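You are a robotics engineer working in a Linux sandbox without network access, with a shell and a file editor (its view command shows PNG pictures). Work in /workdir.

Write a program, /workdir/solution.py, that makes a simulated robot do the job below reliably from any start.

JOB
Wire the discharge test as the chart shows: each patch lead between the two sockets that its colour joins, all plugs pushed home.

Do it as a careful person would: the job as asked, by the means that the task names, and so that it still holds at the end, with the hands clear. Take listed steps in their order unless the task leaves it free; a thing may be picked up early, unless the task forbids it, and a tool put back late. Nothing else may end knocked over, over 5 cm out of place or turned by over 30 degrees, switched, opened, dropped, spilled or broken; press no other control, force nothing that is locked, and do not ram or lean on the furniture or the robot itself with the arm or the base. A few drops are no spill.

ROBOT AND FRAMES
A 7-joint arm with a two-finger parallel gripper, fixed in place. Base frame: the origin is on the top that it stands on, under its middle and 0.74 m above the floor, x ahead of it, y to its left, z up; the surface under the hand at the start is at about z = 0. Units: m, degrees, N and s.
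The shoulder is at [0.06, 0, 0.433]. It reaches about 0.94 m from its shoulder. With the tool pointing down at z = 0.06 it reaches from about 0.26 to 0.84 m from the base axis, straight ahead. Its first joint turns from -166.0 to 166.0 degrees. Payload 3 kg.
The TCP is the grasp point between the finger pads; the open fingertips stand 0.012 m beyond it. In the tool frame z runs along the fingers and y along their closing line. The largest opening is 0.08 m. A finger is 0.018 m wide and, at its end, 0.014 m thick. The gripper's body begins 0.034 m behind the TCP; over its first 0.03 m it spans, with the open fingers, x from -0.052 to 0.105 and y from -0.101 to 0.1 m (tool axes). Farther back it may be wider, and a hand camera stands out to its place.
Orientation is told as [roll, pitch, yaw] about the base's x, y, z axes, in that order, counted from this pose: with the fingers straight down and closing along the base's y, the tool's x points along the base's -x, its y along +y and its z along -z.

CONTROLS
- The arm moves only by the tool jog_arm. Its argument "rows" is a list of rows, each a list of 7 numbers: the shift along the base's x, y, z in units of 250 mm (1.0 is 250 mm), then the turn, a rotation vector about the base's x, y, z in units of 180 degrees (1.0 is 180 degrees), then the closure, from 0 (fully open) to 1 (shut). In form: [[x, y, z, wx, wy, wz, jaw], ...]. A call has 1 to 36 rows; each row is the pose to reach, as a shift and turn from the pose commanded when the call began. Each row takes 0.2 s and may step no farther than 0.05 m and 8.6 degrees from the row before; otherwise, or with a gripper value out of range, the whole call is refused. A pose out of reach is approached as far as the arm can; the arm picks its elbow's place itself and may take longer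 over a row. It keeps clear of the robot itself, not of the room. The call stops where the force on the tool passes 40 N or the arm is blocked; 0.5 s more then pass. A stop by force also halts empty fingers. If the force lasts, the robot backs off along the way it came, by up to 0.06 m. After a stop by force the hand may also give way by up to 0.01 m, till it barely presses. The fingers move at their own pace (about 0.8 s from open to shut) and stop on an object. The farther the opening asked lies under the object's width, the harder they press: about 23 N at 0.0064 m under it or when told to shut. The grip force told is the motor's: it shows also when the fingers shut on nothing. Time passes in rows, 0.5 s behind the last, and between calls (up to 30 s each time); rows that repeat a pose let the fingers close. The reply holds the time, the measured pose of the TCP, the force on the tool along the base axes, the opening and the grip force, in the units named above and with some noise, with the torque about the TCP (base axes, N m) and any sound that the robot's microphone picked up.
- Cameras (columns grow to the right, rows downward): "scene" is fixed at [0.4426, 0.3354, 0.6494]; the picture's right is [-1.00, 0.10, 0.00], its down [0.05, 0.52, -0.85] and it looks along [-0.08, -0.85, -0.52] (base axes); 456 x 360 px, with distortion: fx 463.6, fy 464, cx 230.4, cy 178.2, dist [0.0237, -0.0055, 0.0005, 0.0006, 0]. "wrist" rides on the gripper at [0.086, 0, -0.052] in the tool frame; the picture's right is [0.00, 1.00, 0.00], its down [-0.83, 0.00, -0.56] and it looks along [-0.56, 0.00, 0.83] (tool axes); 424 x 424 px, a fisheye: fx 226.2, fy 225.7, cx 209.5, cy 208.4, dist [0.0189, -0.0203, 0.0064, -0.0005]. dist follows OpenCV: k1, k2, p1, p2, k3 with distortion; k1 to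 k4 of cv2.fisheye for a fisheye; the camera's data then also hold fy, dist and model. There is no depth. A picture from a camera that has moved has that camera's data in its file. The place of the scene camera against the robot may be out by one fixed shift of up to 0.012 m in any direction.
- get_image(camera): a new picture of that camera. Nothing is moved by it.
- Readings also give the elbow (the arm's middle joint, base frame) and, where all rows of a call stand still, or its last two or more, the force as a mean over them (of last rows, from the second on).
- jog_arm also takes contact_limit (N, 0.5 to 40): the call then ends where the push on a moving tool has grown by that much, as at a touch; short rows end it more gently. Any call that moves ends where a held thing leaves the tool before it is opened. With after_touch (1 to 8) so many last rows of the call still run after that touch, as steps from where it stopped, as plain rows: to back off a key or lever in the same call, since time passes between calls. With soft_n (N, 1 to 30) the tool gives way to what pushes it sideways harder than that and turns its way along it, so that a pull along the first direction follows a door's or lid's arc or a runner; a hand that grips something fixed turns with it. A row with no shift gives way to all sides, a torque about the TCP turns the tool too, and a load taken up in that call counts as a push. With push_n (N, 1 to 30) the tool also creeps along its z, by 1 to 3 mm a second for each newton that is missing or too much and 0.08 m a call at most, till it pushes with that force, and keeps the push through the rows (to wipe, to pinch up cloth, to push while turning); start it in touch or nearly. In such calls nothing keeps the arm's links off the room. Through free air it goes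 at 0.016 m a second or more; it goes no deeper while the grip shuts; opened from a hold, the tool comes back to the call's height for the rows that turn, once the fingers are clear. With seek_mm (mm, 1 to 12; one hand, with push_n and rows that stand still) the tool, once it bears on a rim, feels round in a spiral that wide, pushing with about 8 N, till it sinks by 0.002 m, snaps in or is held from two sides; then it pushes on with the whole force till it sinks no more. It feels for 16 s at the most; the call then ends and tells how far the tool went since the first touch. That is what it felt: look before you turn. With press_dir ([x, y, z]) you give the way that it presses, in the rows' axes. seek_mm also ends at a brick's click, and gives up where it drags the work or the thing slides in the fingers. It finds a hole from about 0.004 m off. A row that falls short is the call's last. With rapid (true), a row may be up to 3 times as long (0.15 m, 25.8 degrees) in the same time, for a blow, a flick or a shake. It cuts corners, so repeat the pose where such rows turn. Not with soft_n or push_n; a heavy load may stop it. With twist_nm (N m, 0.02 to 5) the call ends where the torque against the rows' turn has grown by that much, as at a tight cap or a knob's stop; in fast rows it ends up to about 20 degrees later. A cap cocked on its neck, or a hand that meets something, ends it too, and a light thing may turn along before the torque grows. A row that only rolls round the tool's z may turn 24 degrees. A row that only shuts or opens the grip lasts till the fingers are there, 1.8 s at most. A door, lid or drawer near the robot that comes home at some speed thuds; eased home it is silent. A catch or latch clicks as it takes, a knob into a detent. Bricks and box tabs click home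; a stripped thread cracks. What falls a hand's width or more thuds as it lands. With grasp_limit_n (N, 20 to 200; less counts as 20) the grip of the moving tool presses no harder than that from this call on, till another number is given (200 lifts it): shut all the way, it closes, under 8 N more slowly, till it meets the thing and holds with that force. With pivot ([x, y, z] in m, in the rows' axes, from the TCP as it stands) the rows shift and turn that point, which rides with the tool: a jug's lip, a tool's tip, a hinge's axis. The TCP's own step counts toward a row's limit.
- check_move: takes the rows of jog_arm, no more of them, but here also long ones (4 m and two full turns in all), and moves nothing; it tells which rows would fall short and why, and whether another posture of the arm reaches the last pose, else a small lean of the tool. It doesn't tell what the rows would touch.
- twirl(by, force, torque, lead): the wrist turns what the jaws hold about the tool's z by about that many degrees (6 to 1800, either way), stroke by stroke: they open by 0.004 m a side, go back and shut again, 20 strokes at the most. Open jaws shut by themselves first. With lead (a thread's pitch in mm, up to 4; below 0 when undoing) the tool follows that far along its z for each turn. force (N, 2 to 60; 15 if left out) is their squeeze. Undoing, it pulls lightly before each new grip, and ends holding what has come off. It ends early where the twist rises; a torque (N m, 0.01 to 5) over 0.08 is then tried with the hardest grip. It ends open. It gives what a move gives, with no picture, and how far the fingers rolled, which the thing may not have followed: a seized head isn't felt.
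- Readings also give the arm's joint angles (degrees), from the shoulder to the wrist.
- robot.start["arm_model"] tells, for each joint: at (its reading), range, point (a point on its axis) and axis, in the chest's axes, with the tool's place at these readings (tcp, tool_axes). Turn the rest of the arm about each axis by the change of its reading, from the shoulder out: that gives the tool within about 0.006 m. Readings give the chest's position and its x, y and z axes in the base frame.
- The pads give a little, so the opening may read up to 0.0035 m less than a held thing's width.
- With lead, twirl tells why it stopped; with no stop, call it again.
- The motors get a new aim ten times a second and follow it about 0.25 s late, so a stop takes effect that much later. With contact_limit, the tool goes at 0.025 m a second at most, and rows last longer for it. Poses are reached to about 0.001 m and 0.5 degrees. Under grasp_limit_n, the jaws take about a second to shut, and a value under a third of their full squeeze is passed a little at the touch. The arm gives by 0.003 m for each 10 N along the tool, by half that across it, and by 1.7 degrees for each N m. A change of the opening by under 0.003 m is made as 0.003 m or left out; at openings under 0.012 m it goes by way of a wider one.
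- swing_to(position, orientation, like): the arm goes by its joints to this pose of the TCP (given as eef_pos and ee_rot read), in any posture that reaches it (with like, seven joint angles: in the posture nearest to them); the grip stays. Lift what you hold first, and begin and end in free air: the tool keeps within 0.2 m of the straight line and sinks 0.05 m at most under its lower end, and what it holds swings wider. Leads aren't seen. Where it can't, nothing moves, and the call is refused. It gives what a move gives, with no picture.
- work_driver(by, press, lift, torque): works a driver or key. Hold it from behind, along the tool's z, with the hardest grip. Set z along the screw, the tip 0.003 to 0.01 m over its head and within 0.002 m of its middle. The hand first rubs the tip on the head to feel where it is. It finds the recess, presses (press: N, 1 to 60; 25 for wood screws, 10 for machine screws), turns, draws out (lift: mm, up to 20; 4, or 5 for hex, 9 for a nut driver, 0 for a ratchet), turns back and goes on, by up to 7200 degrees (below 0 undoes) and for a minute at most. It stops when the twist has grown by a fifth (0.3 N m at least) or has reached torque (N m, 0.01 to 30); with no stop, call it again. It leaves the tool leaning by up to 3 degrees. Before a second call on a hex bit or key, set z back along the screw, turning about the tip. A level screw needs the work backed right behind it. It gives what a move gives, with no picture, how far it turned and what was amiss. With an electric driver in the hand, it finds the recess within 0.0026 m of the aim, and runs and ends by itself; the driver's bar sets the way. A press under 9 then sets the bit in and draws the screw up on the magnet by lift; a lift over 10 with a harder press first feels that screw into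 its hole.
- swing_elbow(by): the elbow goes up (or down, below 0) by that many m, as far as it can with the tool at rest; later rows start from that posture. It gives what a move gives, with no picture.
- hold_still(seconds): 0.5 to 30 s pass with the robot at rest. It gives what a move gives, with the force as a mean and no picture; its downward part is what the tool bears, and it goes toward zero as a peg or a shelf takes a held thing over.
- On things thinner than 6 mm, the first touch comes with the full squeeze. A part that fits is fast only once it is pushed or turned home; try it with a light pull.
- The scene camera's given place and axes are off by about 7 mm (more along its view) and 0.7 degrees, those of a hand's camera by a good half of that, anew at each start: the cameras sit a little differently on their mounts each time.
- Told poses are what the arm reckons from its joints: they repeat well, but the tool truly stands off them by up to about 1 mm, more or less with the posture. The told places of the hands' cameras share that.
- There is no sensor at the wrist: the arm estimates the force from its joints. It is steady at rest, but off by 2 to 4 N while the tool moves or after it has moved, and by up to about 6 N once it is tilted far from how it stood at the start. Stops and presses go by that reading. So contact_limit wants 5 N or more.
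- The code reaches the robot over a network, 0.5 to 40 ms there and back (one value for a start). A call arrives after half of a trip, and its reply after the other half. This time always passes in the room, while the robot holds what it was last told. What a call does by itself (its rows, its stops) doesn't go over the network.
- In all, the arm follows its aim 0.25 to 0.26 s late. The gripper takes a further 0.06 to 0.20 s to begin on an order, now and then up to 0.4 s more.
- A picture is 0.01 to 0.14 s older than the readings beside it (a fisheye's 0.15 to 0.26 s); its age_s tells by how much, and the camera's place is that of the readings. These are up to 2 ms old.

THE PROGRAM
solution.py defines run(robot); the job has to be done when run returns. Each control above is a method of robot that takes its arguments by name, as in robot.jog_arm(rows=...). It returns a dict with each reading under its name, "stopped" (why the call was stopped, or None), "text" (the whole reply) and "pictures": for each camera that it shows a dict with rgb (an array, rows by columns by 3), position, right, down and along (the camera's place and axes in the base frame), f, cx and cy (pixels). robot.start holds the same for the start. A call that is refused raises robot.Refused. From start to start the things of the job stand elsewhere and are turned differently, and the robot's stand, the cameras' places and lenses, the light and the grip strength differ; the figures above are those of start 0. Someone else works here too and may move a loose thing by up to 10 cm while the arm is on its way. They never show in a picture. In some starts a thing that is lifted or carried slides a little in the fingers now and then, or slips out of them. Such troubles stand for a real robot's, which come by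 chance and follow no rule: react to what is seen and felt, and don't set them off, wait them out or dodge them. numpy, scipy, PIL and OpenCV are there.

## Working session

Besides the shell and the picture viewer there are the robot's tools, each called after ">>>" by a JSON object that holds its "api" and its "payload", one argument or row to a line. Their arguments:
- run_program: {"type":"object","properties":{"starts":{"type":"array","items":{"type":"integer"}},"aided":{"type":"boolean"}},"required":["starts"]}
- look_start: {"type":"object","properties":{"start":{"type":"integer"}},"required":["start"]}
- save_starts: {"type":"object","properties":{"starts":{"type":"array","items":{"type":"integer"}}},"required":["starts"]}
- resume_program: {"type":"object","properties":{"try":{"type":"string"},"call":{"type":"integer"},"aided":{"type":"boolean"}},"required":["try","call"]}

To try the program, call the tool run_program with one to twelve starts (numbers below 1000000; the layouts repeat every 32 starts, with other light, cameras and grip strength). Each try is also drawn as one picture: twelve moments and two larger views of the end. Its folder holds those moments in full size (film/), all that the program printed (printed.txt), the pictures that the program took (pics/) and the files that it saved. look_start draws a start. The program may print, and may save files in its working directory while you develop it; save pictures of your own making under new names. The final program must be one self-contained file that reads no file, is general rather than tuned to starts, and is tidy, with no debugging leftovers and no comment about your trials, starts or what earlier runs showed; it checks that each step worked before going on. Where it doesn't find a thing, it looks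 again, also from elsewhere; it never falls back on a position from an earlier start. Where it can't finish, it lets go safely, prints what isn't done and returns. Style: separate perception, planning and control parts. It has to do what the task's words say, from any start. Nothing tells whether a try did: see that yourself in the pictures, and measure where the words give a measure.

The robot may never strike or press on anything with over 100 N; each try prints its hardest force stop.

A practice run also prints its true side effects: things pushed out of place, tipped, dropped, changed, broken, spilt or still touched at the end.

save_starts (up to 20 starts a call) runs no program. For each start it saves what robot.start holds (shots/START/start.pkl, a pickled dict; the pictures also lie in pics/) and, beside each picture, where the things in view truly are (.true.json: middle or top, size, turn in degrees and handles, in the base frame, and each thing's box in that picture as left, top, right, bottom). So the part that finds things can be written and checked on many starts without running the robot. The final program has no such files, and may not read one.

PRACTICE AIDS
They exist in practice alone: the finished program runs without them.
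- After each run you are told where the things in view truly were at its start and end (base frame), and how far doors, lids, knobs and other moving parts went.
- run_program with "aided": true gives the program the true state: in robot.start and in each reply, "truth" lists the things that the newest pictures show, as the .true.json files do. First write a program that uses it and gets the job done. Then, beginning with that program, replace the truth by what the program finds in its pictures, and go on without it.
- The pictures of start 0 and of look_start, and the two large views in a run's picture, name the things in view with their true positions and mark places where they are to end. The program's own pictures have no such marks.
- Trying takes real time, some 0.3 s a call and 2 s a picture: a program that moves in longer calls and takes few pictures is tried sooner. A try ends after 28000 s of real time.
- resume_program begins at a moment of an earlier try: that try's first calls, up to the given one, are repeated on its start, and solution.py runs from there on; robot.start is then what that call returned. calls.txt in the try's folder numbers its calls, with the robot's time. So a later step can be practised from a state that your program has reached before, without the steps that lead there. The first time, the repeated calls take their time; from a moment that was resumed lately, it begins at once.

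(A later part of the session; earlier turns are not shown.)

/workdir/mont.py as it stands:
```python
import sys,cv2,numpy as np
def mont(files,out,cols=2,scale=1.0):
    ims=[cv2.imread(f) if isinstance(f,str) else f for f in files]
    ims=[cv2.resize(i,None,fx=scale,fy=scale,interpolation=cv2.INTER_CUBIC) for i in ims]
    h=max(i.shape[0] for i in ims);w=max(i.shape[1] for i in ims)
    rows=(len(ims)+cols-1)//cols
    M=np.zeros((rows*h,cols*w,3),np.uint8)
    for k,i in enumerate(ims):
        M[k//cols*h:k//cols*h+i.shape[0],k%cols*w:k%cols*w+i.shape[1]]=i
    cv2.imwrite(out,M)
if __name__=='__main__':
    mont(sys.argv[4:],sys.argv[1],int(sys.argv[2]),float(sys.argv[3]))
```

View /workdir/v/a.png

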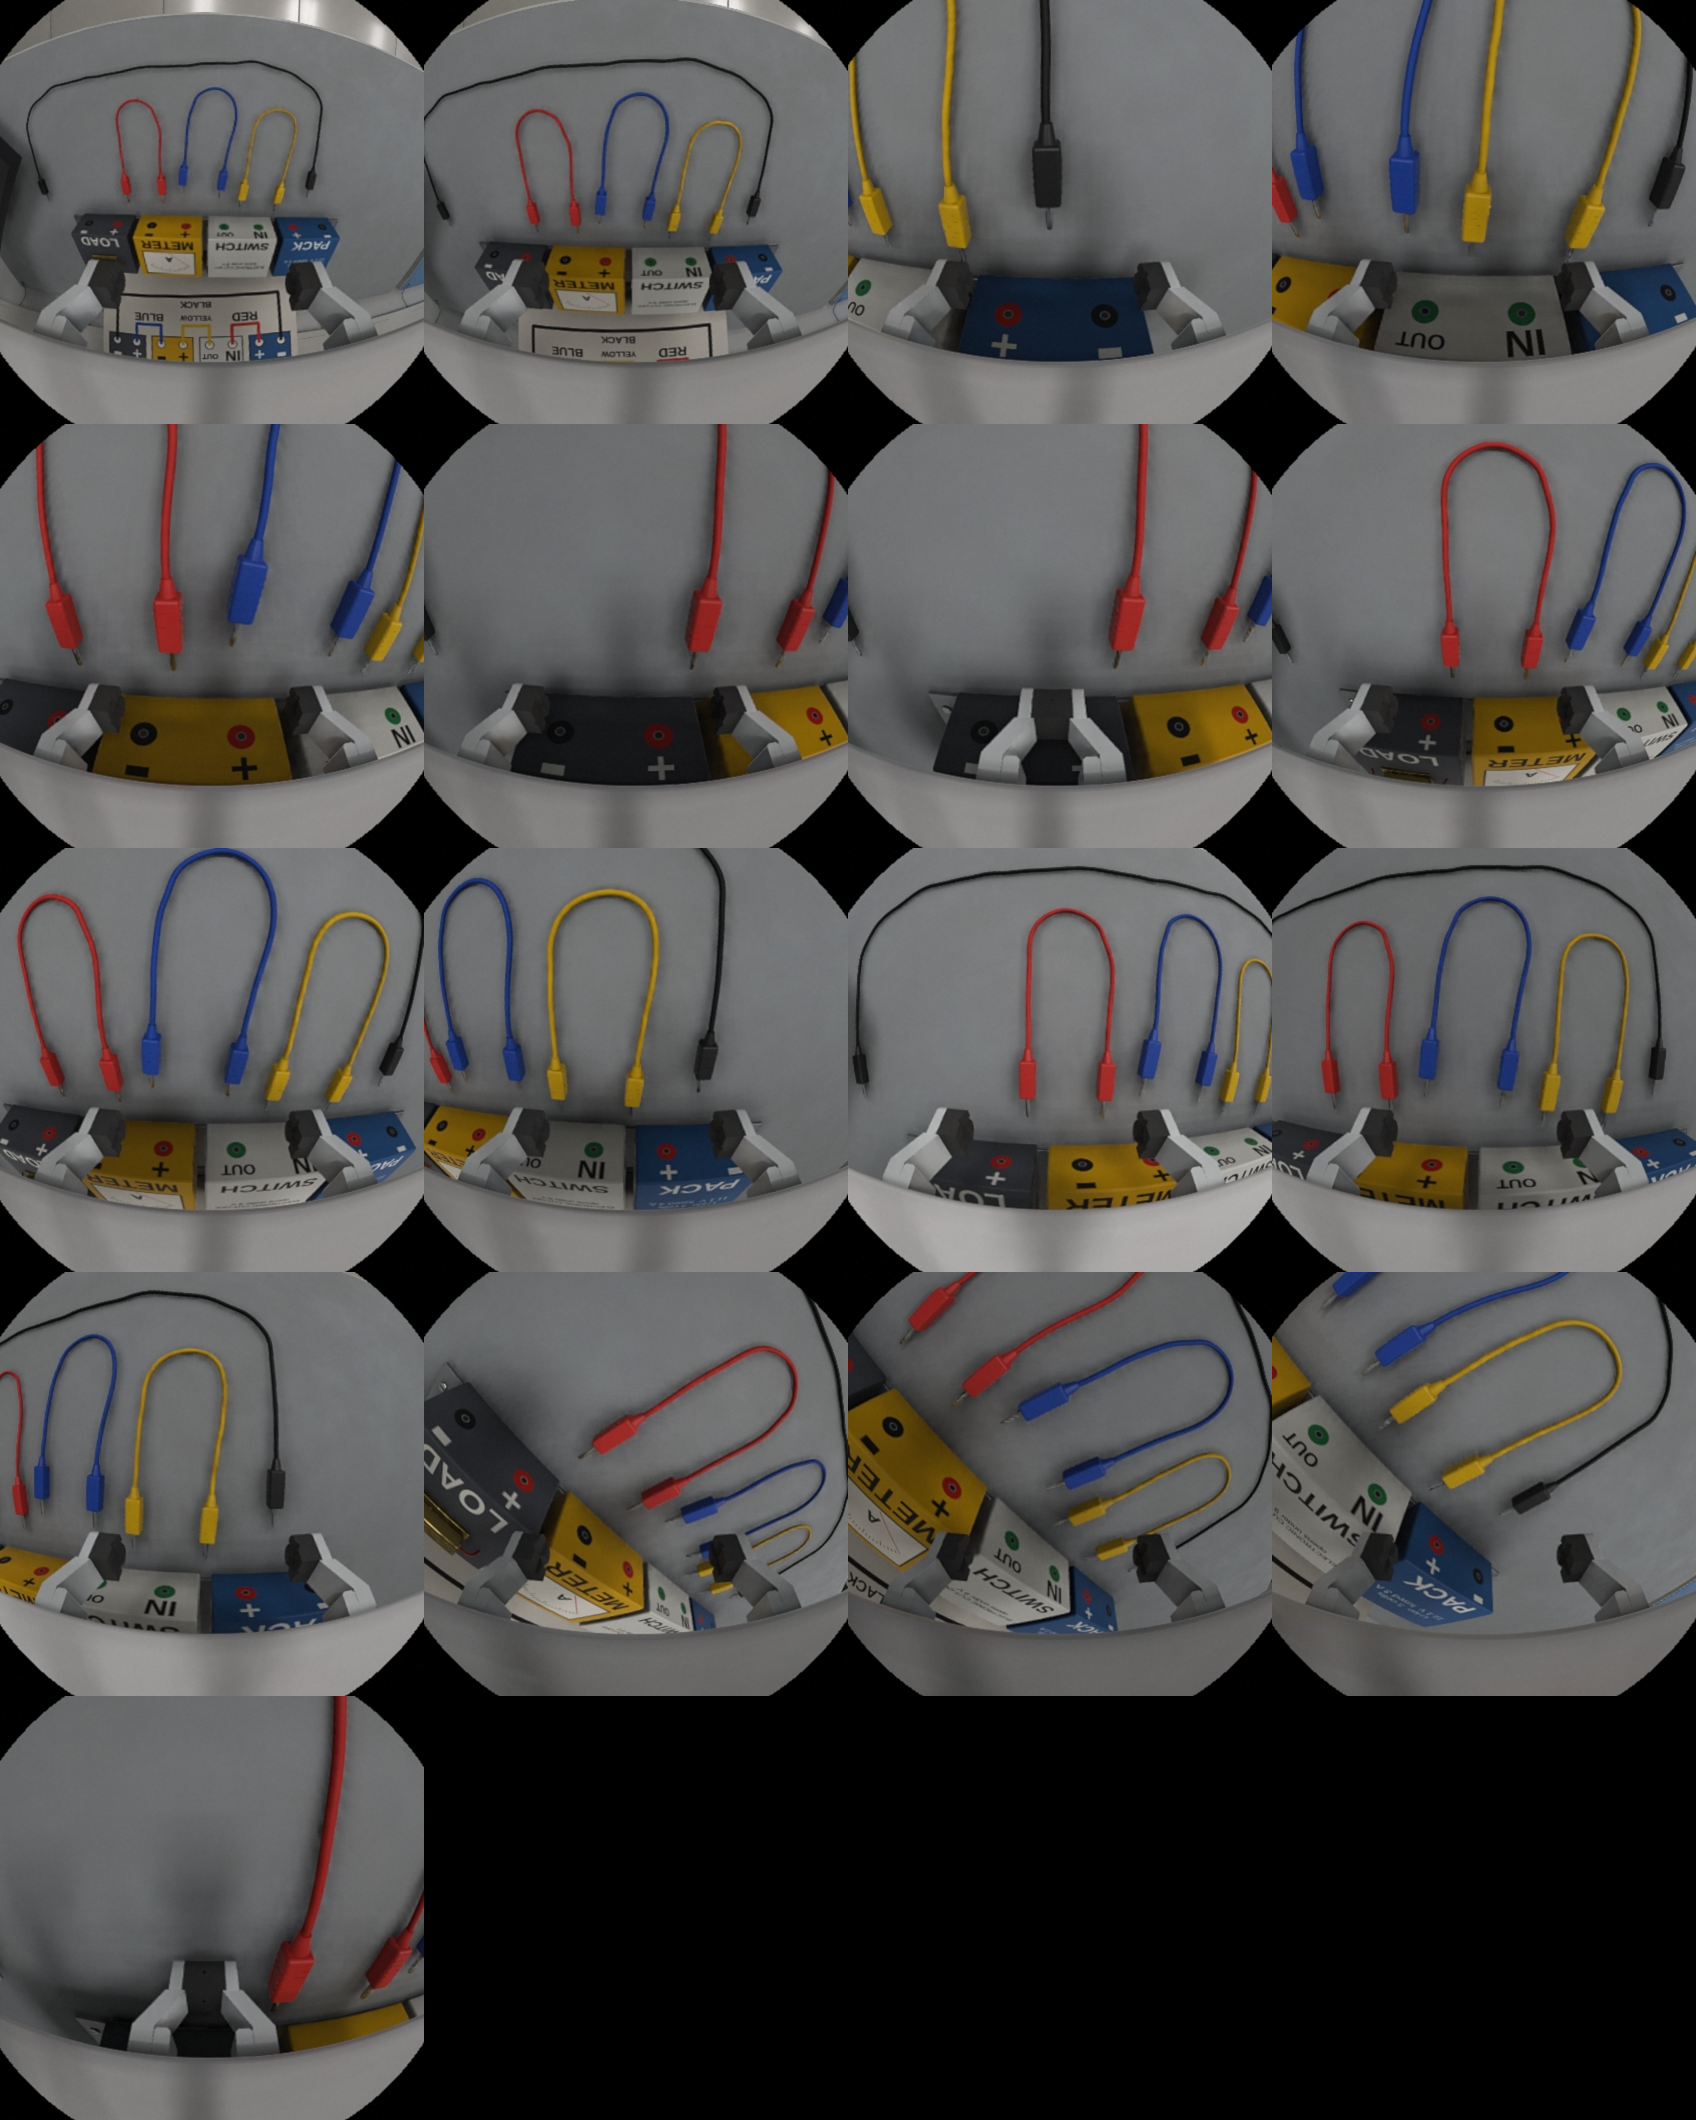

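```bash
mkdir -p /workdir/src/parts; cd /workdir/src/parts; cat > 1_geometry.py <<'E'
"""Wires the discharge test as its chart shows.

The program finds the row of boxes, measures their sockets, reads the chart, and then
repeats one cycle till all plugs are home: look over the table, plan one step, do it.

Places are told in the bench frame: its origin lies on the table under the middle of the
boxes' fronts, x points into the sockets, y along the row and z up. Units: m, degrees, N.
"""
import itertools
from dataclasses import dataclass, field, replace

import cv2
import numpy as np
from scipy.ndimage import map_coordinates
from scipy.optimize import least_squares, minimize
from scipy.spatial.transform import Rotation

# ======================================================================================
# Geometry: frames, and the sizes of the things and of the robot
# ======================================================================================

AHEAD, LEFT, UP = np.eye(3)
FINGERS_DOWN = np.diag([-1.0, 1.0, -1.0])
COLOURS = ("red", "yellow", "blue", "black")

BOX_PITCH = 0.125
BOX_HEIGHT = 0.067
SOCKET_HEIGHT = 0.0363
SOCKET_OFFSETS = np.array([(1.5 - k // 2) * BOX_PITCH + (0.5 - k % 2) * 0.06 for k in range(8)])
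ROW_OF_BOXES = np.array([[0.0, -0.246, 0.0], [0.1, 0.246, BOX_HEIGHT]])
RAIL = np.array([[-0.003, -0.28, 0.0], [0.1, 0.28, 0.006]])
WORK_AREA = np.array([[-0.36, -0.48], [0.12, 0.48]])

PLUG_LENGTH = 0.032
PLUG_WIDTH = 0.013
PIN_LENGTH = 0.02
SLEEVE_LENGTH = 0.009
CORD_WIDTH = 0.0036

FULL_OPENING = 0.08
FINGER_WIDTH = 0.018
FINGER_THICKNESS = 0.014
FINGER_OVERHANG = 0.012
SHOULDER = np.array([0.06, 0.0, 0.433])
ROBOT_PLATE = np.array([[-0.19, -0.135, 0.0], [0.16, 0.215, 0.1]])


def direction(angle):
    """The level unit vector with this heading."""
    return np.array([np.cos(np.radians(angle)), np.sin(np.radians(angle)), 0.0])


def bearing(vector):
    return np.degrees(np.arctan2(vector[..., 1], vector[..., 0]))


def wrapped(angle, middle=0.0):
    """The same angle, within half a turn of the given middle."""
    return (angle - middle + 180.0) % 360.0 - 180.0 + middle


def turned(vector):
    """The rotation matrix of a rotation vector in degrees."""
    return Rotation.from_rotvec(vector, degrees=True).as_matrix()


def ramp(value, start, end):
    return np.clip((value - start) / (end - start), 0.0, 1.0)


def grid(*axes):
    """All combinations of the values on these axes, one in a row."""
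    return np.stack(np.meshgrid(*axes, indexing="ij"), -1).reshape(-1, len(axes))


def distance_to_box(points, box):
    """How far points lie outside a box given by two corners (below 0 inside it)."""
    beyond = np.maximum(box[0] - points, points - box[1])
    return np.linalg.norm(np.maximum(beyond, 0.0), axis=-1) + np.minimum(beyond.max(-1), 0.0)


class Frame:
    """A frame with a level x and y, given by its origin and heading in the base frame."""

    def __init__(self, x=0.0, y=0.0, heading=0.0):
        self.origin = np.array([x, y, 0.0])
        self.heading = heading
        self.axes = turned(heading * UP)

    def to_base(self, points):
        return self.origin + points @ self.axes.T

    def from_base(self, points):
        return (points - self.origin) @ self.axes


@dataclass(frozen=True)
class Pose:
    """A pose of the tool: turned by yaw from fingers down, then leant about the bench's x and y."""

    position: np.ndarray
    yaw: float = 0.0
    roll: float = 0.0
    pitch: float = 0.0

    @classmethod
    def of(cls, position, axes):
        lean = np.cross(UP, -axes[:, 2])
        sine = np.linalg.norm(lean)
        lean = lean * np.degrees(np.arctan2(sine, -axes[2, 2])) / max(sine, 1e-9)
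        return cls(position, bearing(turned(-lean) @ -axes[:, 0]), lean[0], lean[1])

    @property
    def axes(self):
        return turned([self.roll, self.pitch, 0.0]) @ turned(self.yaw * UP) @ FINGERS_DOWN

    def shifted(self, shift):
        return replace(self, position=self.position + shift)

    def at_height(self, z):
        return self.shifted((z - self.position[2]) * UP)


@dataclass(frozen=True)
class Plug:
    """A plug: the middle of its body, the heading of its pin and how far the pin points up."""

    colour: str
    centre: np.ndarray
    heading: float = 0.0
    rise: float = 0.0
    score: float = 0.0

    @property
    def axes(self):
        return turned(self.heading * UP) @ turned(-self.rise * LEFT)

    def along(self, distance):
        return self.centre + np.multiply.outer(distance, self.axes[:, 0])


@dataclass
class Bench:
    """What is fixed during the job: the bench frame, the sockets and the hand camera's mount."""

    frame: Frame
    sockets: np.ndarray = field(default_factory=lambda: grid([0.0], SOCKET_OFFSETS, [SOCKET_HEIGHT]))
    mount: np.ndarray = field(default_factory=lambda: np.zeros(6))


@dataclass(frozen=True)
class Shot:
    """A picture, with the tool's place and axes in the base frame and the jaws' opening."""

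    picture: dict
    tcp: np.ndarray
    tool_axes: np.ndarray
    opening: float


class Setback(Exception):
    """A step did not work as planned; it may be tried again after a new look."""

E
cat > 2a_view.py <<'E'

# ======================================================================================
# Perception
# ======================================================================================


class Camera:
    """A camera's place and lens, in a given frame and with a correction of its mount."""

    def __init__(self, picture, frame=Frame(), mount=np.zeros(6)):
        axes = np.array([picture["right"], picture["down"], picture["along"]])
        self.position = frame.from_base(np.asarray(picture["position"]) + mount[:3] @ axes)
        self.axes = turned(mount[3:]).T @ axes @ frame.axes
        self.focal = np.array([picture["f"], picture.get("fy", picture["f"])])
        self.middle = np.array([picture["cx"], picture["cy"]])
        self.fisheye = picture.get("model") == "fisheye"
        self.distortion = np.asarray(picture.get("dist", np.zeros(5)))

    def fisheye_radius(self, angle):
        return angle * np.polyval([*self.distortion[3::-1], 1.0], angle ** 2)

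    def project(self, points):
        """The column and row at which each point shows."""
        local = (points - self.position) @ self.axes.T
        across, depth = local[..., :2], local[..., 2:]
        if self.fisheye:
            radius = np.maximum(np.linalg.norm(across, axis=-1, keepdims=True), 1e-9)
            flat = across / radius * self.fisheye_radius(np.minimum(np.arctan2(radius, depth), 1.3))
        else:
            k1, k2, _, _, k3 = self.distortion
            flat = across / np.maximum(depth, 1e-3)
            flat = flat * np.polyval([k3, k2, k1, 1.0], np.minimum((flat ** 2).sum(-1, keepdims=True), 1.0))
        return flat * self.focal + self.middle

    def sample(self, image, points):
        """The picture's values at these points (0 outside it), for a 2-D array of points."""
        pixels = self.project(points).astype(np.float32)
        return cv2.remap(image, pixels[..., 0], pixels[..., 1], cv2.INTER_LINEAR)


def balanced(rgb, usable=True):
    """The picture divided by the colour of its plain grey parts."""
    image = rgb.astype(np.float32) + 4.0
    level = image.mean(2)
    plain = usable & (np.ptp(image, axis=2) < 0.35 * level)
    plain &= level > np.percentile(level[plain], 35)
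    return image / np.median(image[plain], axis=0)


# ---- The row of boxes ----------------------------------------------------------------


def box_colour_maps(rgb):
    """How much each pixel looks like the blue, the white, the yellow and the dark box."""
    image = balanced(rgb)
    red, green, blue = np.moveaxis(np.log(image), 2, 0)
    level = np.log(image.mean(2))
    grey = ramp(np.abs(red - blue) + np.abs(red - green), 0.45, 0.25)
    return np.stack([ramp(blue - red, 0.35, 0.7),
                     grey * ramp(level, -0.05, 0.3),
                     ramp(green - blue, 0.5, 1.0) * ramp(red - green, 0.9, 0.6),
                     grey * ramp(level, -0.3, -0.6)])


def row_pattern():
    """Points (x, y, z, box, weight) that should (1) or should not (-1) show a box's colour."""
    points = []
    for box, across in itertools.product(range(4), np.linspace(-0.048, 0.048, 7)):
        y = (1.5 - box) * BOX_PITCH + across
        for x in np.linspace(0.008, 0.085, 6):
            on_dial = box == 2 and abs(across) < 0.04 and 0.03 < x < 0.08
            points.append((x, y, BOX_HEIGHT, 1 if on_dial else box, 1))
        if box != 1:
            points += [(0.0, y, z, box, 1) for z in (0.012, 0.025, 0.04, 0.055)]
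            points += [(x, y, z, box, -1) for x, z in ((-0.015, 0.0), (-0.03, 0.0), (0.11, BOX_HEIGHT))]
    return np.array(points)


def pattern_scores(camera, maps, pattern, places):
    """How well a pattern fits the colour maps at each place (x, y, heading); 1 is best."""
    places = np.atleast_2d(places)
    flat = (pattern[:, 0] + 1j * pattern[:, 1]) * np.exp(1j * np.radians(places[:, 2:]))
    points = np.stack(np.broadcast_arrays(places[:, :1] + flat.real, places[:, 1:2] + flat.imag, pattern[:, 2]), -1)
    pixels = camera.project(points)
    layer = np.broadcast_to(pattern[:, 3], flat.shape)
    values = map_coordinates(maps, [layer, pixels[..., 1], pixels[..., 0]], order=1)
    return values @ pattern[:, 4] / np.maximum(pattern[:, 4], 0).sum()


def best_place(camera, maps, pattern, places):
    """The place (x, y, heading) near one of the given ones where a pattern fits best, and its score."""
    rough = pattern_scores(camera, maps, pattern[pattern[:, 4] > 0][::11], places)
    places = places[np.argsort(-rough)[:3000]]
    fits = []
    for place in places[np.argsort(-pattern_scores(camera, maps, pattern, places))[:6]]:
        simplex = place + np.vstack([np.zeros(3), np.diag([0.01, 0.01, 3.0])])
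        fits.append(minimize(lambda p: -pattern_scores(camera, maps, pattern, p)[0], place, method="Nelder-Mead",
                             options={"initial_simplex": simplex, "xatol": 0.01, "fatol": 1e-3}))
    best = min(fits, key=lambda fit: fit.fun)
    return best.x, -best.fun


def find_row(picture):
    """The bench frame, to a centimetre or two, or None if the picture doesn't show the boxes."""
    places = grid(np.arange(-0.2, 0.9, 0.025), np.arange(-0.8, 0.8, 0.025), np.arange(0.0, 360.0, 8.0))
    place, score = best_place(Camera(picture), box_colour_maps(picture["rgb"]), row_pattern(), places)
    return Frame(*place) if score > 0.5 else None

E
cat > 4a_arm.py <<'E'

# ======================================================================================
# Control
# ======================================================================================


class Arm:
    """Moves the tool through poses of the bench frame and keeps track of what was commanded."""

    ROWS_PER_CALL = 20

    def __init__(self, robot):
        self.robot = robot
        self.frame = Frame()
        self.reply = robot.start
        self.opening = FULL_OPENING
        self.aim = self.told_place()

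    def told_place(self):
        """The measured position and axes of the tool in the base frame."""
        turn = Rotation.from_euler("xyz", self.reply["ee_rot"], degrees=True)
        return np.array(self.reply["eef_pos"]), turn.as_matrix() @ FINGERS_DOWN

    def in_bench(self, position, axes):
        return Pose.of(self.frame.from_base(position), self.frame.axes.T @ axes)

    @property
    def pose(self):
        """The commanded pose."""
        return self.in_bench(*self.aim)

    @property
    def measured(self):
        return self.in_bench(*self.told_place())

    @property
    def force(self):
        return np.array(self.reply["force"]) @ self.frame.axes

    @property
    def width(self):
        return self.reply["grip_width"]

    def path(self, targets, step):
        """Poses in short steps through the targets, turning the way that the last joint allows."""
        def numbers(pose, last_joint):
            yaw = wrapped(pose.yaw, azimuth(pose.position, self.frame) - last_joint)
            return np.array([*pose.position, yaw, pose.roll, pose.pitch])

        start, poses = numbers(self.pose, self.reply["joint angles"][6]), []
        for target in targets:
            change = numbers(target, LAST_JOINT_MIDDLE) - start
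            count = 1 + int(max(np.linalg.norm(change[:3]) / step, np.linalg.norm(change[3:]) / 7.5))
            between = start + np.outer(np.arange(1, count + 1) / count, change)
            poses += [Pose(row[:3], *row[3:]) for row in between]
            start = between[-1]
        return poses

    def jog(self, poses, **options):
        position, axes = self.aim
        closure = 1.0 - self.opening / FULL_OPENING
        places = [(self.frame.to_base(pose.position), self.frame.axes @ pose.axes) for pose in poses]
        rows = [[*((p - position) / 0.25), *(Rotation.from_matrix(a @ axes.T).as_rotvec() / np.pi), closure]
                for p, a in places]
        self.reply = self.robot.jog_arm(rows=np.array(rows).tolist(), **options)
        resynced = self.reply["stopped"] or "commanded pose is now" in self.reply["text"]
        self.aim = self.told_place() if resynced else places[-1]

    def push(self, *targets, step=0.04, rest=1, **options):
        """Goes through the targets; tells whether it did so without a stop."""
        poses = self.path(targets, step)
        poses += poses[-1:] * rest
        for first in range(0, len(poses), self.ROWS_PER_CALL):
            self.jog(poses[first:first + self.ROWS_PER_CALL], **options)
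            if self.reply["stopped"]:
                return False
        return True

    def move(self, *targets, **options):
        """Goes through free air to the last of the targets, and checks that it got there."""
        for attempt in range(2):
            if not self.push(*targets[-attempt:], **options):
                raise Setback("the arm was stopped on its way")
            if np.linalg.norm(self.measured.position - targets[-1].position) < 0.0025:
                return
            self.aim = self.told_place()
        raise Setback("the arm didn't reach its aim")

    def set_opening(self, opening):
        self.opening = opening
        self.jog([self.pose] * 5)

    def shoot(self, camera="wrist"):
        picture = self.robot.get_image(camera=camera)["pictures"][camera]
        return Shot(picture, *self.told_place(), self.width)

E
cat > 3a_tmp.py <<'E'

LAST_JOINT_MIDDLE = -10.0


def azimuth(position, frame):
    """The heading of the line from the shoulder to a place, in the bench frame."""
    return bearing(frame.to_base(position) - SHOULDER) - frame.heading

E
cat > ../gather.py <<'E'

import pickle
def run(robot):
    arm=Arm(robot);arm.frame=find_row(robot.start['pictures']['scene'])
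    P=lambda x,y,z,*a:Pose(np.array([x,y,z]),*a)
    arm.move(P(-.1,0,.33))
    out=[]
    gi=robot.get_image
    for name,p in [('chart',P(.02,0,.24,0,0,-25)),
        ('cal',P(-.10,-.14,.12)),('cal',P(-.04,-.14,.10,50)),('cal',P(-.05,0,.10,-25)),('cal',P(-.07,0,.075,0,0,-15)),('cal',P(-.06,.14,.08)),('cal',P(-.03,.14,.10,50)),
        ('sur',P(-.07,.16,.17,0,0,20)),('sur',P(-.07,0,.17,0,0,20)),('sur',P(-.07,-.18,.17,0,0,20))]:
        try: arm.move(p,rest=2)
        except Setback as e: print(name,e,arm.reply['text'])
        r=gi(camera='wrist')
        out.append((name,r['pictures']['wrist'],*arm.told_place(),arm.width,r['truth'],arm.reply['joint angles']))
        print(name,np.round((arm.measured.position-p.position)*1000,1),np.round(arm.reply['joint angles']).astype(int).tolist()) if np.linalg.norm(arm.measured.position-p.position)>.0012 else 0
    pickle.dump((arm.frame.origin,arm.frame.heading,out),open('gather.pkl','wb'))
E
cd /workdir; cat src/parts/1_geometry.py src/parts/2a_view.py src/parts/3a_tmp.py src/parts/4a_arm.py src/gather.py > solution.py
python3 - <<'E'
import pickle,time,numpy as np
exec(open('solution.py').read())
R=pickle.load(open('v/rails.pkl','rb'))
for s in range(16):
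    d=pickle.load(open(f'shots/{s}/start.pkl','rb'));t=time.time();p=d['pictures']['scene']
    places = grid(np.arange(-0.2, 0.9, 0.025), np.arange(-0.8, 0.8, 0.025), np.arange(0.0, 360.0, 8.0))
    x,sc=best_place(Camera(p), box_colour_maps(p["rgb"]), row_pattern(), places)
    f=Frame(*x)
    print(s,np.round(x,3),round(sc,2),np.round(x-[*R[s][:2],np.degrees(R[s][2])],3),round(time.time()-t,1),'tcp',np.round(f.from_base(np.array(d['eef_pos'])),2),'shoulder',np.round(f.from_base(SHOULDER),2),d['ee_rot'])
E
```

```text
0 [  0.235  -0.465 222.748] 0.82 [ 1.000e-03 -2.000e-03 -4.075e+00] 0.8 tcp [ 0.   -0.1   0.36] shoulder [-0.19 -0.46  0.43] [-0.1, 0.0, 0.1]
1 [4.79000e-01 2.41000e-01 3.14541e+02] 0.87 [-0.     0.001 -0.041] 0.6 tcp [ 0.04 -0.09  0.35] shoulder [-0.12 -0.47  0.43] [0.0, 0.0, 0.0]
2 [  0.491   0.38  314.992] 0.84 [0.    0.001 0.015] 0.7 tcp [-0.41 -0.37  0.29] shoulder [-0.04 -0.57  0.43] [0.0, 0.0, 0.0]
3 [  0.259  -0.469 224.701] 0.87 [ 0.001 -0.    -0.025] 0.5 tcp [-0.33 -0.06  0.34] shoulder [-0.19 -0.47  0.43] [0.0, 0.0, 0.0]
4 [  0.385   0.391 312.843] 0.82 [0.    0.001 0.053] 0.6 tcp [-0.29 -0.18  0.28] shoulder [ 0.07 -0.5   0.43] [0.0, 0.0, 0.0]
5 [4.700e-01 3.080e-01 3.135e+02] 0.65 [-0.001  0.    -0.173] 0.6 tcp [-0.07 -0.07  0.32] shoulder [-0.06 -0.51  0.43] [0.0, 0.0, 0.0]
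6 [  0.459   0.381 313.552] 0.81 [-0.     0.     0.069] 0.6 tcp [-0.13 -0.15  0.38] shoulder [ 0.   -0.55  0.43] [-0.1, 0.0, 0.0]
7 [ 5.59000e-01 -1.70000e-01  2.67613e+02] 0.81 [-0.008  0.002  0.121] 0.8 tcp [-0.05 -0.09  0.3 ] shoulder [-0.15 -0.51  0.43] [0.1, 0.1, -0.2]
8 [  0.452   0.372 315.149] 0.86 [ 0.002 -0.005  1.31 ] 0.6 tcp [-0.31 -0.23  0.33] shoulder [-0.02 -0.54  0.43] [0.0, 0.0, 0.1]
9 [  0.505   0.362 314.448] 0.87 [0.    0.002 0.538] 0.6 tcp [-0.05 -0.13  0.36] shoulder [-0.05 -0.57  0.43] [0.0, 0.0, 0.0]
10 [4.69000e-01 3.14000e-01 3.15716e+02] 0.85 [-0.     0.001  0.109] 0.9 tcp [-0.14 -0.12  0.3 ] shoulder [-0.07 -0.51  0.43] [0.0, 0.0, 0.1]
11 [5.10000e-01 2.72000e-01 3.14701e+02] 0.88 [-0.001  0.     0.031] 0.6 tcp [ 0.12 -0.16  0.3 ] shoulder [-0.12 -0.51  0.43] [0.0, 0.0, 0.1]
12 [  0.434   0.363 315.174] 0.82 [0.    0.001 0.024] 0.7 tcp [-0.3  -0.13  0.29] shoulder [-0.01 -0.52  0.43] [0.0, 0.0, 0.0]
13 [ 4.99000e-01 -1.79000e-01  2.72565e+02] 0.69 [ 0.     0.001 -0.182] 0.8 tcp [-0.25 -0.01  0.29] shoulder [-0.2  -0.43  0.43] [0.0, 0.0, 0.0]
14 [ 4.98000e-01 -1.59000e-01  2.69688e+02] 0.85 [ 0.001  0.001 -0.029] 0.6 tcp [-0.5  -0.15  0.29] shoulder [-0.16 -0.44  0.43] [-0.1, 0.0, 0.2]
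15 [  0.433   0.314 313.817] 0.76 [ 0.003  0.005 -0.378] 0.6 tcp [-0.1   0.03  0.3 ] shoulder [-0.03 -0.49  0.43] [0.0, 0.0, 0.0]
```

```bash
cd /workdir; sed -i "s/for name,p in \[('chart'/for name,p in [('high',P(-.07,0,.2)),('chart'/" src/gather.py; cat src/parts/1_geometry.py src/parts/2a_view.py src/parts/3a_tmp.py src/parts/4a_arm.py src/gather.py > solution.py
```

```text
(no output)
```

>>> {"api": "run_program", "payload": {
  "starts": [0,2,3,4,5,7,9,11,13,14],
  "aided": true
}}

```text
start 0: the program ran to its end; ended at 29 s after 23 calls; force stops 0; side effects: none; picture: runs/012_start0/film.png
truly, at the start (base frame, m): red patch lead middle [0.294, -0.288, 0.003]; red banana plug middle [0.21, -0.348, 0.007], turned 107.0 degrees; red banana plug middle [0.191, -0.287, 0.007], turned 107.0 degrees; yellow patch lead middle [0.519, -0.354, 0.004]; yellow banana plug middle [0.462, -0.449, 0.007], turned 138.0 degrees; yellow banana plug middle [0.434, -0.391, 0.007], turned 136.0 degrees; blue patch lead middle [0.415, -0.335, 0.006]; blue banana plug middle [0.345, -0.402, 0.007], turned 112.0 degrees; blue banana plug middle [0.306, -0.346, 0.007], turned 109.0 degrees; black patch lead middle [0.396, -0.343, 0.002]; black banana plug middle [0.106, -0.27, 0.007], turned 134.0 degrees; black banana plug middle [0.462, -0.635, 0.007], turned 134.0 degrees; wiring chart middle [0.041, -0.587, 0.133], turned 131.0 degrees
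truly, at the end (base frame, m): red patch lead middle [0.294, -0.288, 0.003]; red banana plug middle [0.21, -0.348, 0.007], turned 107.0 degrees; red banana plug middle [0.191, -0.287, 0.007], turned 107.0 degrees; yellow patch lead middle [0.519, -0.354, 0.004]; yellow banana plug middle [0.462, -0.449, 0.007], turned 138.0 degrees; yellow banana plug middle [0.434, -0.391, 0.007], turned 136.0 degrees; blue patch lead middle [0.415, -0.335, 0.006]; blue banana plug middle [0.345, -0.402, 0.007], turned 112.0 degrees; blue banana plug middle [0.306, -0.346, 0.007], turned 109.0 degrees; black patch lead middle [0.396, -0.343, 0.002]; black banana plug middle [0.106, -0.27, 0.007], turned 134.0 degrees; black banana plug middle [0.462, -0.635, 0.007], turned 134.0 degrees; wiring chart middle [0.041, -0.587, 0.133], turned 131.0 degrees

start 2: the program ran to its end; ended at 27 s after 23 calls; force stops 0; side effects: none; picture: runs/012_start2/film.png
truly, at the start (base frame, m): red patch lead middle [0.248, 0.531, 0.005]; red banana plug middle [0.307, 0.443, 0.007], turned -163.0 degrees; red banana plug middle [0.243, 0.43, 0.007], turned -164.0 degrees; yellow patch lead middle [0.346, 0.624, 0.006]; yellow banana plug middle [0.444, 0.591, 0.007], turned -127.0 degrees; yellow banana plug middle [0.405, 0.54, 0.007], turned -126.0 degrees; blue patch lead middle [0.288, 0.464, 0.003]; blue banana plug middle [0.385, 0.432, 0.007], turned -125.0 degrees; blue banana plug middle [0.349, 0.38, 0.007], turned -126.0 degrees; black patch lead middle [0.251, 0.542, 0.003]; black banana plug middle [0.11, 0.28, 0.007], turned -149.0 degrees; black banana plug middle [0.548, 0.541, 0.007], turned -150.0 degrees
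truly, at the end (base frame, m): red patch lead middle [0.248, 0.531, 0.005]; red banana plug middle [0.307, 0.443, 0.007], turned -163.0 degrees; red banana plug middle [0.243, 0.43, 0.007], turned -164.0 degrees; yellow patch lead middle [0.346, 0.624, 0.006]; yellow banana plug middle [0.444, 0.591, 0.007], turned -127.0 degrees; yellow banana plug middle [0.405, 0.54, 0.007], turned -126.0 degrees; blue patch lead middle [0.288, 0.464, 0.003]; blue banana plug middle [0.385, 0.432, 0.007], turned -125.0 degrees; blue banana plug middle [0.349, 0.38, 0.007], turned -126.0 degrees; black patch lead middle [0.251, 0.542, 0.003]; black banana plug middle [0.11, 0.28, 0.007], turned -149.0 degrees; black banana plug middle [0.548, 0.541, 0.007], turned -150.0 degrees; wiring chart middle [0.597, 0.183, 0.133], turned -138.0 degrees

start 3: the program ran to its end; ended at 29 s after 23 calls; force stops 0; side effects: none; picture: runs/012_start3/film.png
truly, at the start (base frame, m): red patch lead middle [0.296, -0.181, 0.004]; red banana plug middle [0.27, -0.281, 0.007], turned 147.0 degrees; red banana plug middle [0.216, -0.246, 0.007], turned 147.0 degrees; yellow patch lead middle [0.428, -0.372, 0.003]; yellow banana plug middle [0.441, -0.474, 0.007], turned 169.0 degrees; yellow banana plug middle [0.378, -0.462, 0.007], turned 169.0 degrees; blue patch lead middle [0.301, -0.265, 0.003]; blue banana plug middle [0.268, -0.362, 0.007], turned 144.0 degrees; blue banana plug middle [0.217, -0.324, 0.007], turned 144.0 degrees; black patch lead middle [0.405, -0.254, 0.002]; black banana plug middle [0.113, -0.189, 0.007], turned 136.0 degrees; black banana plug middle [0.481, -0.542, 0.007], turned 136.0 degrees
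truly, at the end (base frame, m): red patch lead middle [0.296, -0.181, 0.004]; red banana plug middle [0.27, -0.281, 0.007], turned 147.0 degrees; red banana plug middle [0.216, -0.246, 0.007], turned 147.0 degrees; yellow patch lead middle [0.428, -0.372, 0.003]; yellow banana plug middle [0.441, -0.474, 0.007], turned 169.0 degrees; yellow banana plug middle [0.378, -0.462, 0.007], turned 169.0 degrees; blue patch lead middle [0.301, -0.265, 0.003]; blue banana plug middle [0.268, -0.362, 0.007], turned 144.0 degrees; blue banana plug middle [0.217, -0.324, 0.007], turned 144.0 degrees; black patch lead middle [0.405, -0.254, 0.002]; black banana plug middle [0.113, -0.189, 0.007], turned 136.0 degrees; black banana plug middle [0.481, -0.542, 0.007], turned 136.0 degrees; wiring chart middle [0.009, -0.542, 0.133], turned 134.0 degrees

start 4: the program ran to its end; ended at 26 s after 23 calls; force stops 0; side effects: none; picture: runs/012_start4/film.png
truly, at the start (base frame, m): red patch lead middle [0.127, 0.469, 0.003]; red banana plug middle [0.227, 0.446, 0.007], turned -122.0 degrees; red banana plug middle [0.195, 0.391, 0.007], turned -121.0 degrees; yellow patch lead middle [0.434, 0.645, 0.003]; yellow banana plug middle [0.511, 0.577, 0.007], turned -149.0 degrees; yellow banana plug middle [0.456, 0.544, 0.007], turned -149.0 degrees; blue patch lead middle [0.234, 0.458, 0.003]; blue banana plug middle [0.335, 0.44, 0.007], turned -118.0 degrees; blue banana plug middle [0.305, 0.383, 0.007], turned -118.0 degrees; black patch lead middle [0.255, 0.588, 0.002]; black banana plug middle [0.135, 0.324, 0.007], turned -142.0 degrees; black banana plug middle [0.558, 0.613, 0.007], turned -142.0 degrees
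truly, at the end (base frame, m): red patch lead middle [0.127, 0.469, 0.003]; red banana plug middle [0.227, 0.446, 0.007], turned -122.0 degrees; red banana plug middle [0.195, 0.391, 0.007], turned -121.0 degrees; yellow patch lead middle [0.434, 0.645, 0.003]; yellow banana plug middle [0.511, 0.577, 0.007], turned -149.0 degrees; yellow banana plug middle [0.456, 0.544, 0.007], turned -149.0 degrees; blue patch lead middle [0.234, 0.458, 0.003]; blue banana plug middle [0.335, 0.44, 0.007], turned -118.0 degrees; blue banana plug middle [0.305, 0.383, 0.007], turned -118.0 degrees; black patch lead middle [0.255, 0.588, 0.002]; black banana plug middle [0.135, 0.324, 0.007], turned -142.0 degrees; black banana plug middle [0.558, 0.613, 0.007], turned -142.0 degrees; wiring chart middle [0.519, 0.193, 0.133], turned -139.0 degrees

start 5: the program ran to its end; ended at 26 s after 23 calls; force stops 0; side effects: none; picture: runs/012_start5/film.png
truly, at the start (base frame, m): red patch lead middle [0.212, 0.38, 0.003]; red banana plug middle [0.296, 0.32, 0.007], turned -144.0 degrees; red banana plug middle [0.244, 0.282, 0.007], turned -144.0 degrees; yellow patch lead middle [0.408, 0.534, 0.003]; yellow banana plug middle [0.511, 0.531, 0.007], turned -110.0 degrees; yellow banana plug middle [0.49, 0.471, 0.007], turned -110.0 degrees; blue patch lead middle [0.304, 0.397, 0.003]; blue banana plug middle [0.401, 0.364, 0.007], turned -127.0 degrees; blue banana plug middle [0.363, 0.312, 0.007], turned -127.0 degrees; black patch lead middle [0.329, 0.545, 0.002]; black banana plug middle [0.185, 0.284, 0.007], turned -150.0 degrees; black banana plug middle [0.627, 0.538, 0.007], turned -150.0 degrees; wiring chart middle [0.621, 0.162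, 0.133], turned -136.0 degrees
truly, at the end (base frame, m): red patch lead middle [0.212, 0.38, 0.003]; red banana plug middle [0.296, 0.32, 0.007], turned -144.0 degrees; red banana plug middle [0.244, 0.282, 0.007], turned -144.0 degrees; yellow patch lead middle [0.408, 0.534, 0.003]; yellow banana plug middle [0.511, 0.531, 0.007], turned -110.0 degrees; yellow banana plug middle [0.49, 0.471, 0.007], turned -110.0 degrees; blue patch lead middle [0.304, 0.397, 0.003]; blue banana plug middle [0.401, 0.364, 0.007], turned -127.0 degrees; blue banana plug middle [0.363, 0.312, 0.007], turned -127.0 degrees; black patch lead middle [0.329, 0.545, 0.002]; black banana plug middle [0.185, 0.284, 0.007], turned -150.0 degrees; black banana plug middle [0.627, 0.538, 0.007], turned -150.0 degrees; wiring chart middle [0.621, 0.162, 0.133], turned -136.0 degrees

start 7: the program ran to its end; ended at 28 s after 23 calls; force stops 0; side effects: none; picture: runs/012_start7/film.png
truly, at the start (base frame, m): red patch lead middle [0.39, -0.002, 0.003]; red banana plug middle [0.411, -0.103, 0.007], turned 173.0 degrees; red banana plug middle [0.347, -0.096, 0.007], turned 173.0 degrees; yellow patch lead middle [0.714, 0.036, 0.003]; yellow banana plug middle [0.761, -0.056, 0.007], turned -171.0 degrees; yellow banana plug middle [0.698, -0.066, 0.007], turned -171.0 degrees; blue patch lead middle [0.583, 0.025, 0.003]; blue banana plug middle [0.622, -0.07, 0.007], turned -175.0 degrees; blue banana plug middle [0.559, -0.076, 0.007], turned -175.0 degrees; black patch lead middle [0.569, 0.092, 0.002]; black banana plug middle [0.308, -0.053, 0.007], turned 178.0 degrees; black banana plug middle [0.818, -0.074, 0.007], turned 178.0 degrees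; wiring chart middle [0.591, -0.405, 0.133], turned -180.0 degrees
truly, at the end (base frame, m): red patch lead middle [0.39, -0.002, 0.003]; red banana plug middle [0.411, -0.103, 0.007], turned 173.0 degrees; red banana plug middle [0.347, -0.096, 0.007], turned 173.0 degrees; yellow patch lead middle [0.714, 0.036, 0.003]; yellow banana plug middle [0.761, -0.056, 0.007], turned -171.0 degrees; yellow banana plug middle [0.698, -0.066, 0.007], turned -171.0 degrees; blue patch lead middle [0.583, 0.025, 0.003]; blue banana plug middle [0.622, -0.07, 0.007], turned -175.0 degrees; blue banana plug middle [0.559, -0.076, 0.007], turned -175.0 degrees; black patch lead middle [0.569, 0.092, 0.002]; black banana plug middle [0.308, -0.053, 0.007], turned 178.0 degrees; black banana plug middle [0.818, -0.074, 0.007], turned 178.0 degrees; wiring chart middle [0.591, -0.405, 0.133], turned -180.0 degrees

start 9: the program ran to its end; ended at 26 s after 23 calls; force stops 0; side effects: none; picture: runs/012_start9/film.png
truly, at the start (base frame, m): red patch lead middle [0.251, 0.369, 0.003]; red banana plug middle [0.329, 0.302, 0.007], turned -149.0 degrees; red banana plug middle [0.274, 0.269, 0.007], turned -149.0 degrees; yellow patch lead middle [0.513, 0.564, 0.003]; yellow banana plug middle [0.578, 0.484, 0.007], turned -159.0 degrees; yellow banana plug middle [0.518, 0.461, 0.007], turned -159.0 degrees; blue patch lead middle [0.368, 0.468, 0.003]; blue banana plug middle [0.438, 0.392, 0.007], turned -155.0 degrees; blue banana plug middle [0.379, 0.366, 0.007], turned -155.0 degrees; black patch lead middle [0.291, 0.534, 0.002]; black banana plug middle [0.237, 0.24, 0.007], turned -132.0 degrees; black banana plug middle [0.576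, 0.621, 0.007], turned -132.0 degrees; wiring chart middle [0.706, 0.209, 0.133], turned -136.0 degrees
truly, at the end (base frame, m): red patch lead middle [0.251, 0.369, 0.003]; red banana plug middle [0.329, 0.302, 0.007], turned -149.0 degrees; red banana plug middle [0.274, 0.269, 0.007], turned -149.0 degrees; yellow patch lead middle [0.513, 0.564, 0.003]; yellow banana plug middle [0.578, 0.484, 0.007], turned -159.0 degrees; yellow banana plug middle [0.518, 0.461, 0.007], turned -159.0 degrees; blue patch lead middle [0.368, 0.468, 0.003]; blue banana plug middle [0.438, 0.392, 0.007], turned -155.0 degrees; blue banana plug middle [0.379, 0.366, 0.007], turned -155.0 degrees; black patch lead middle [0.291, 0.534, 0.002]; black banana plug middle [0.237, 0.24, 0.007], turned -132.0 degrees; black banana plug middle [0.576, 0.621, 0.007], turned -132.0 degrees; wiring chart middle [0.706, 0.209, 0.133], turned -136.0 degrees

start 11: the program ran to its end; ended at 26 s after 23 calls; force stops 0; side effects: none; picture: runs/012_start11/film.png
truly, at the start (base frame, m): red patch lead middle [0.29, 0.296, 0.003]; red banana plug middle [0.391, 0.274, 0.007], turned -121.0 degrees; red banana plug middle [0.358, 0.219, 0.007], turned -121.0 degrees; yellow patch lead middle [0.459, 0.511, 0.005]; yellow banana plug middle [0.562, 0.493, 0.007], turned -117.0 degrees; yellow banana plug middle [0.53, 0.44, 0.007], turned -115.0 degrees; blue patch lead middle [0.385, 0.427, 0.004]; blue banana plug middle [0.488, 0.409, 0.007], turned -116.0 degrees; blue banana plug middle [0.456, 0.354, 0.007], turned -116.0 degrees; black patch lead middle [0.401, 0.465, 0.002]; black banana plug middle [0.319, 0.178, 0.007], turned -139.0 degrees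; black banana plug middle [0.696, 0.521, 0.007], turned -138.0 degrees; wiring chart middle [0.722, 0.192, 0.133], turned -138.0 degrees
truly, at the end (base frame, m): red patch lead middle [0.29, 0.296, 0.003]; red banana plug middle [0.391, 0.274, 0.007], turned -121.0 degrees; red banana plug middle [0.358, 0.219, 0.007], turned -121.0 degrees; yellow patch lead middle [0.459, 0.511, 0.005]; yellow banana plug middle [0.562, 0.493, 0.007], turned -117.0 degrees; yellow banana plug middle [0.53, 0.44, 0.007], turned -115.0 degrees; blue patch lead middle [0.385, 0.427, 0.004]; blue banana plug middle [0.488, 0.409, 0.007], turned -116.0 degrees; blue banana plug middle [0.456, 0.354, 0.007], turned -116.0 degrees; black patch lead middle [0.401, 0.465, 0.002]; black banana plug middle [0.319, 0.178, 0.007], turned -139.0 degrees; black banana plug middle [0.696, 0.521, 0.007], turned -138.0 degrees; wiring chart middle [0.722, 0.192, 0.133], turned -138.0 degrees

start 13: the program ran to its end; ended at 27 s after 23 calls; force stops 0; side effects: none; picture: runs/012_start13/film.png
truly, at the start (base frame, m): red patch lead middle [0.407, 0.065, 0.003]; red banana plug middle [0.419, -0.038, 0.007], turned 168.0 degrees; red banana plug middle [0.356, -0.025, 0.007], turned 168.0 degrees; yellow patch lead middle [0.647, 0.051, 0.003]; yellow banana plug middle [0.632, -0.051, 0.007], turned 154.0 degrees; yellow banana plug middle [0.574, -0.022, 0.007], turned 154.0 degrees; blue patch lead middle [0.459, -0.008, 0.003]; blue banana plug middle [0.486, -0.102, 0.007], turned -175.0 degrees; blue banana plug middle [0.422, -0.107, 0.007], turned -175.0 degrees; black patch lead middle [0.44, 0.101, 0.002]; black banana plug middle [0.221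, -0.102, 0.007], turned -168.0 degrees; black banana plug middle [0.721, -0.001, 0.007], turned -168.0 degrees
truly, at the end (base frame, m): red patch lead middle [0.407, 0.065, 0.003]; red banana plug middle [0.419, -0.038, 0.007], turned 168.0 degrees; red banana plug middle [0.356, -0.025, 0.007], turned 168.0 degrees; yellow patch lead middle [0.647, 0.051, 0.003]; yellow banana plug middle [0.632, -0.051, 0.007], turned 154.0 degrees; yellow banana plug middle [0.574, -0.022, 0.007], turned 154.0 degrees; blue patch lead middle [0.459, -0.008, 0.003]; blue banana plug middle [0.486, -0.102, 0.007], turned -175.0 degrees; blue banana plug middle [0.422, -0.107, 0.007], turned -175.0 degrees; black patch lead middle [0.44, 0.101, 0.002]; black banana plug middle [0.221, -0.102, 0.007], turned -168.0 degrees; black banana plug middle [0.721, -0.001, 0.007], turned -168.0 degrees; wiring chart middle [0.519, -0.372, 0.133], turned -178.0 degrees

start 14: the program ran to its end; ended at 27 s after 23 calls; force stops 0; side effects: none; picture: runs/012_start14/film.png
truly, at the start (base frame, m): red patch lead middle [0.362, 0.014, 0.003]; red banana plug middle [0.364, -0.089, 0.007], turned 163.0 degrees; red banana plug middle [0.303, -0.07, 0.007], turned 163.0 degrees; yellow patch lead middle [0.6, 0.038, 0.003]; yellow banana plug middle [0.672, -0.036, 0.007], turned -153.0 degrees; yellow banana plug middle [0.615, -0.064, 0.007], turned -153.0 degrees; blue patch lead middle [0.467, -0.007, 0.003]; blue banana plug middle [0.506, -0.102, 0.007], turned -176.0 degrees; blue banana plug middle [0.442, -0.107, 0.007], turned -176.0 degrees; black patch lead middle [0.541, 0.117, 0.002]; black banana plug middle [0.262, 0.012, 0.007],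 turned 169.0 degrees; black banana plug middle [0.763, -0.083, 0.007], turned 169.0 degrees
truly, at the end (base frame, m): red patch lead middle [0.362, 0.014, 0.003]; red banana plug middle [0.364, -0.089, 0.007], turned 163.0 degrees; red banana plug middle [0.303, -0.07, 0.007], turned 163.0 degrees; yellow patch lead middle [0.6, 0.038, 0.003]; yellow banana plug middle [0.672, -0.036, 0.007], turned -153.0 degrees; yellow banana plug middle [0.615, -0.064, 0.007], turned -153.0 degrees; blue patch lead middle [0.467, -0.007, 0.003]; blue banana plug middle [0.506, -0.102, 0.007], turned -176.0 degrees; blue banana plug middle [0.442, -0.107, 0.007], turned -176.0 degrees; black patch lead middle [0.541, 0.117, 0.002]; black banana plug middle [0.262, 0.012, 0.007], turned 169.0 degrees; black banana plug middle [0.763, -0.083, 0.007], turned 169.0 degrees; wiring chart middle [0.401, -0.399, 0.133], turned -178.0 degrees
```

```bash
cd /workdir; cat > lib.py <<'E'
import pickle,glob,time,sys,numpy as np
from mont import mont
for _f in sorted(glob.glob('/workdir/src/parts/*.py')): exec(compile(open(_f).read(),_f,'exec'))
GS=[0,2,3,4,5,7,9,11,13,14]
def gathered(s):
    o,h,out=pickle.load(open(f'runs/012_start{s}/gather.pkl','rb'))
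    return Frame(o[0],o[1],h),[(x[0],Shot(*x[1:5]),x[5]) for x in out]
def bgr(a): return np.ascontiguousarray(a[...,::-1])
E
python3 - <<'E'
exec(open('lib.py').read())
ims=[]
for s in GS:
    f,o=gathered(s);ims.append(bgr(o[1][1].picture['rgb']))
f,o=gathered(0)
ims+=[bgr(o[i][1].picture['rgb']) for i in (0,8)]
mont(ims,'v/a.png',4,1)
E
```

```text
(no output)
```

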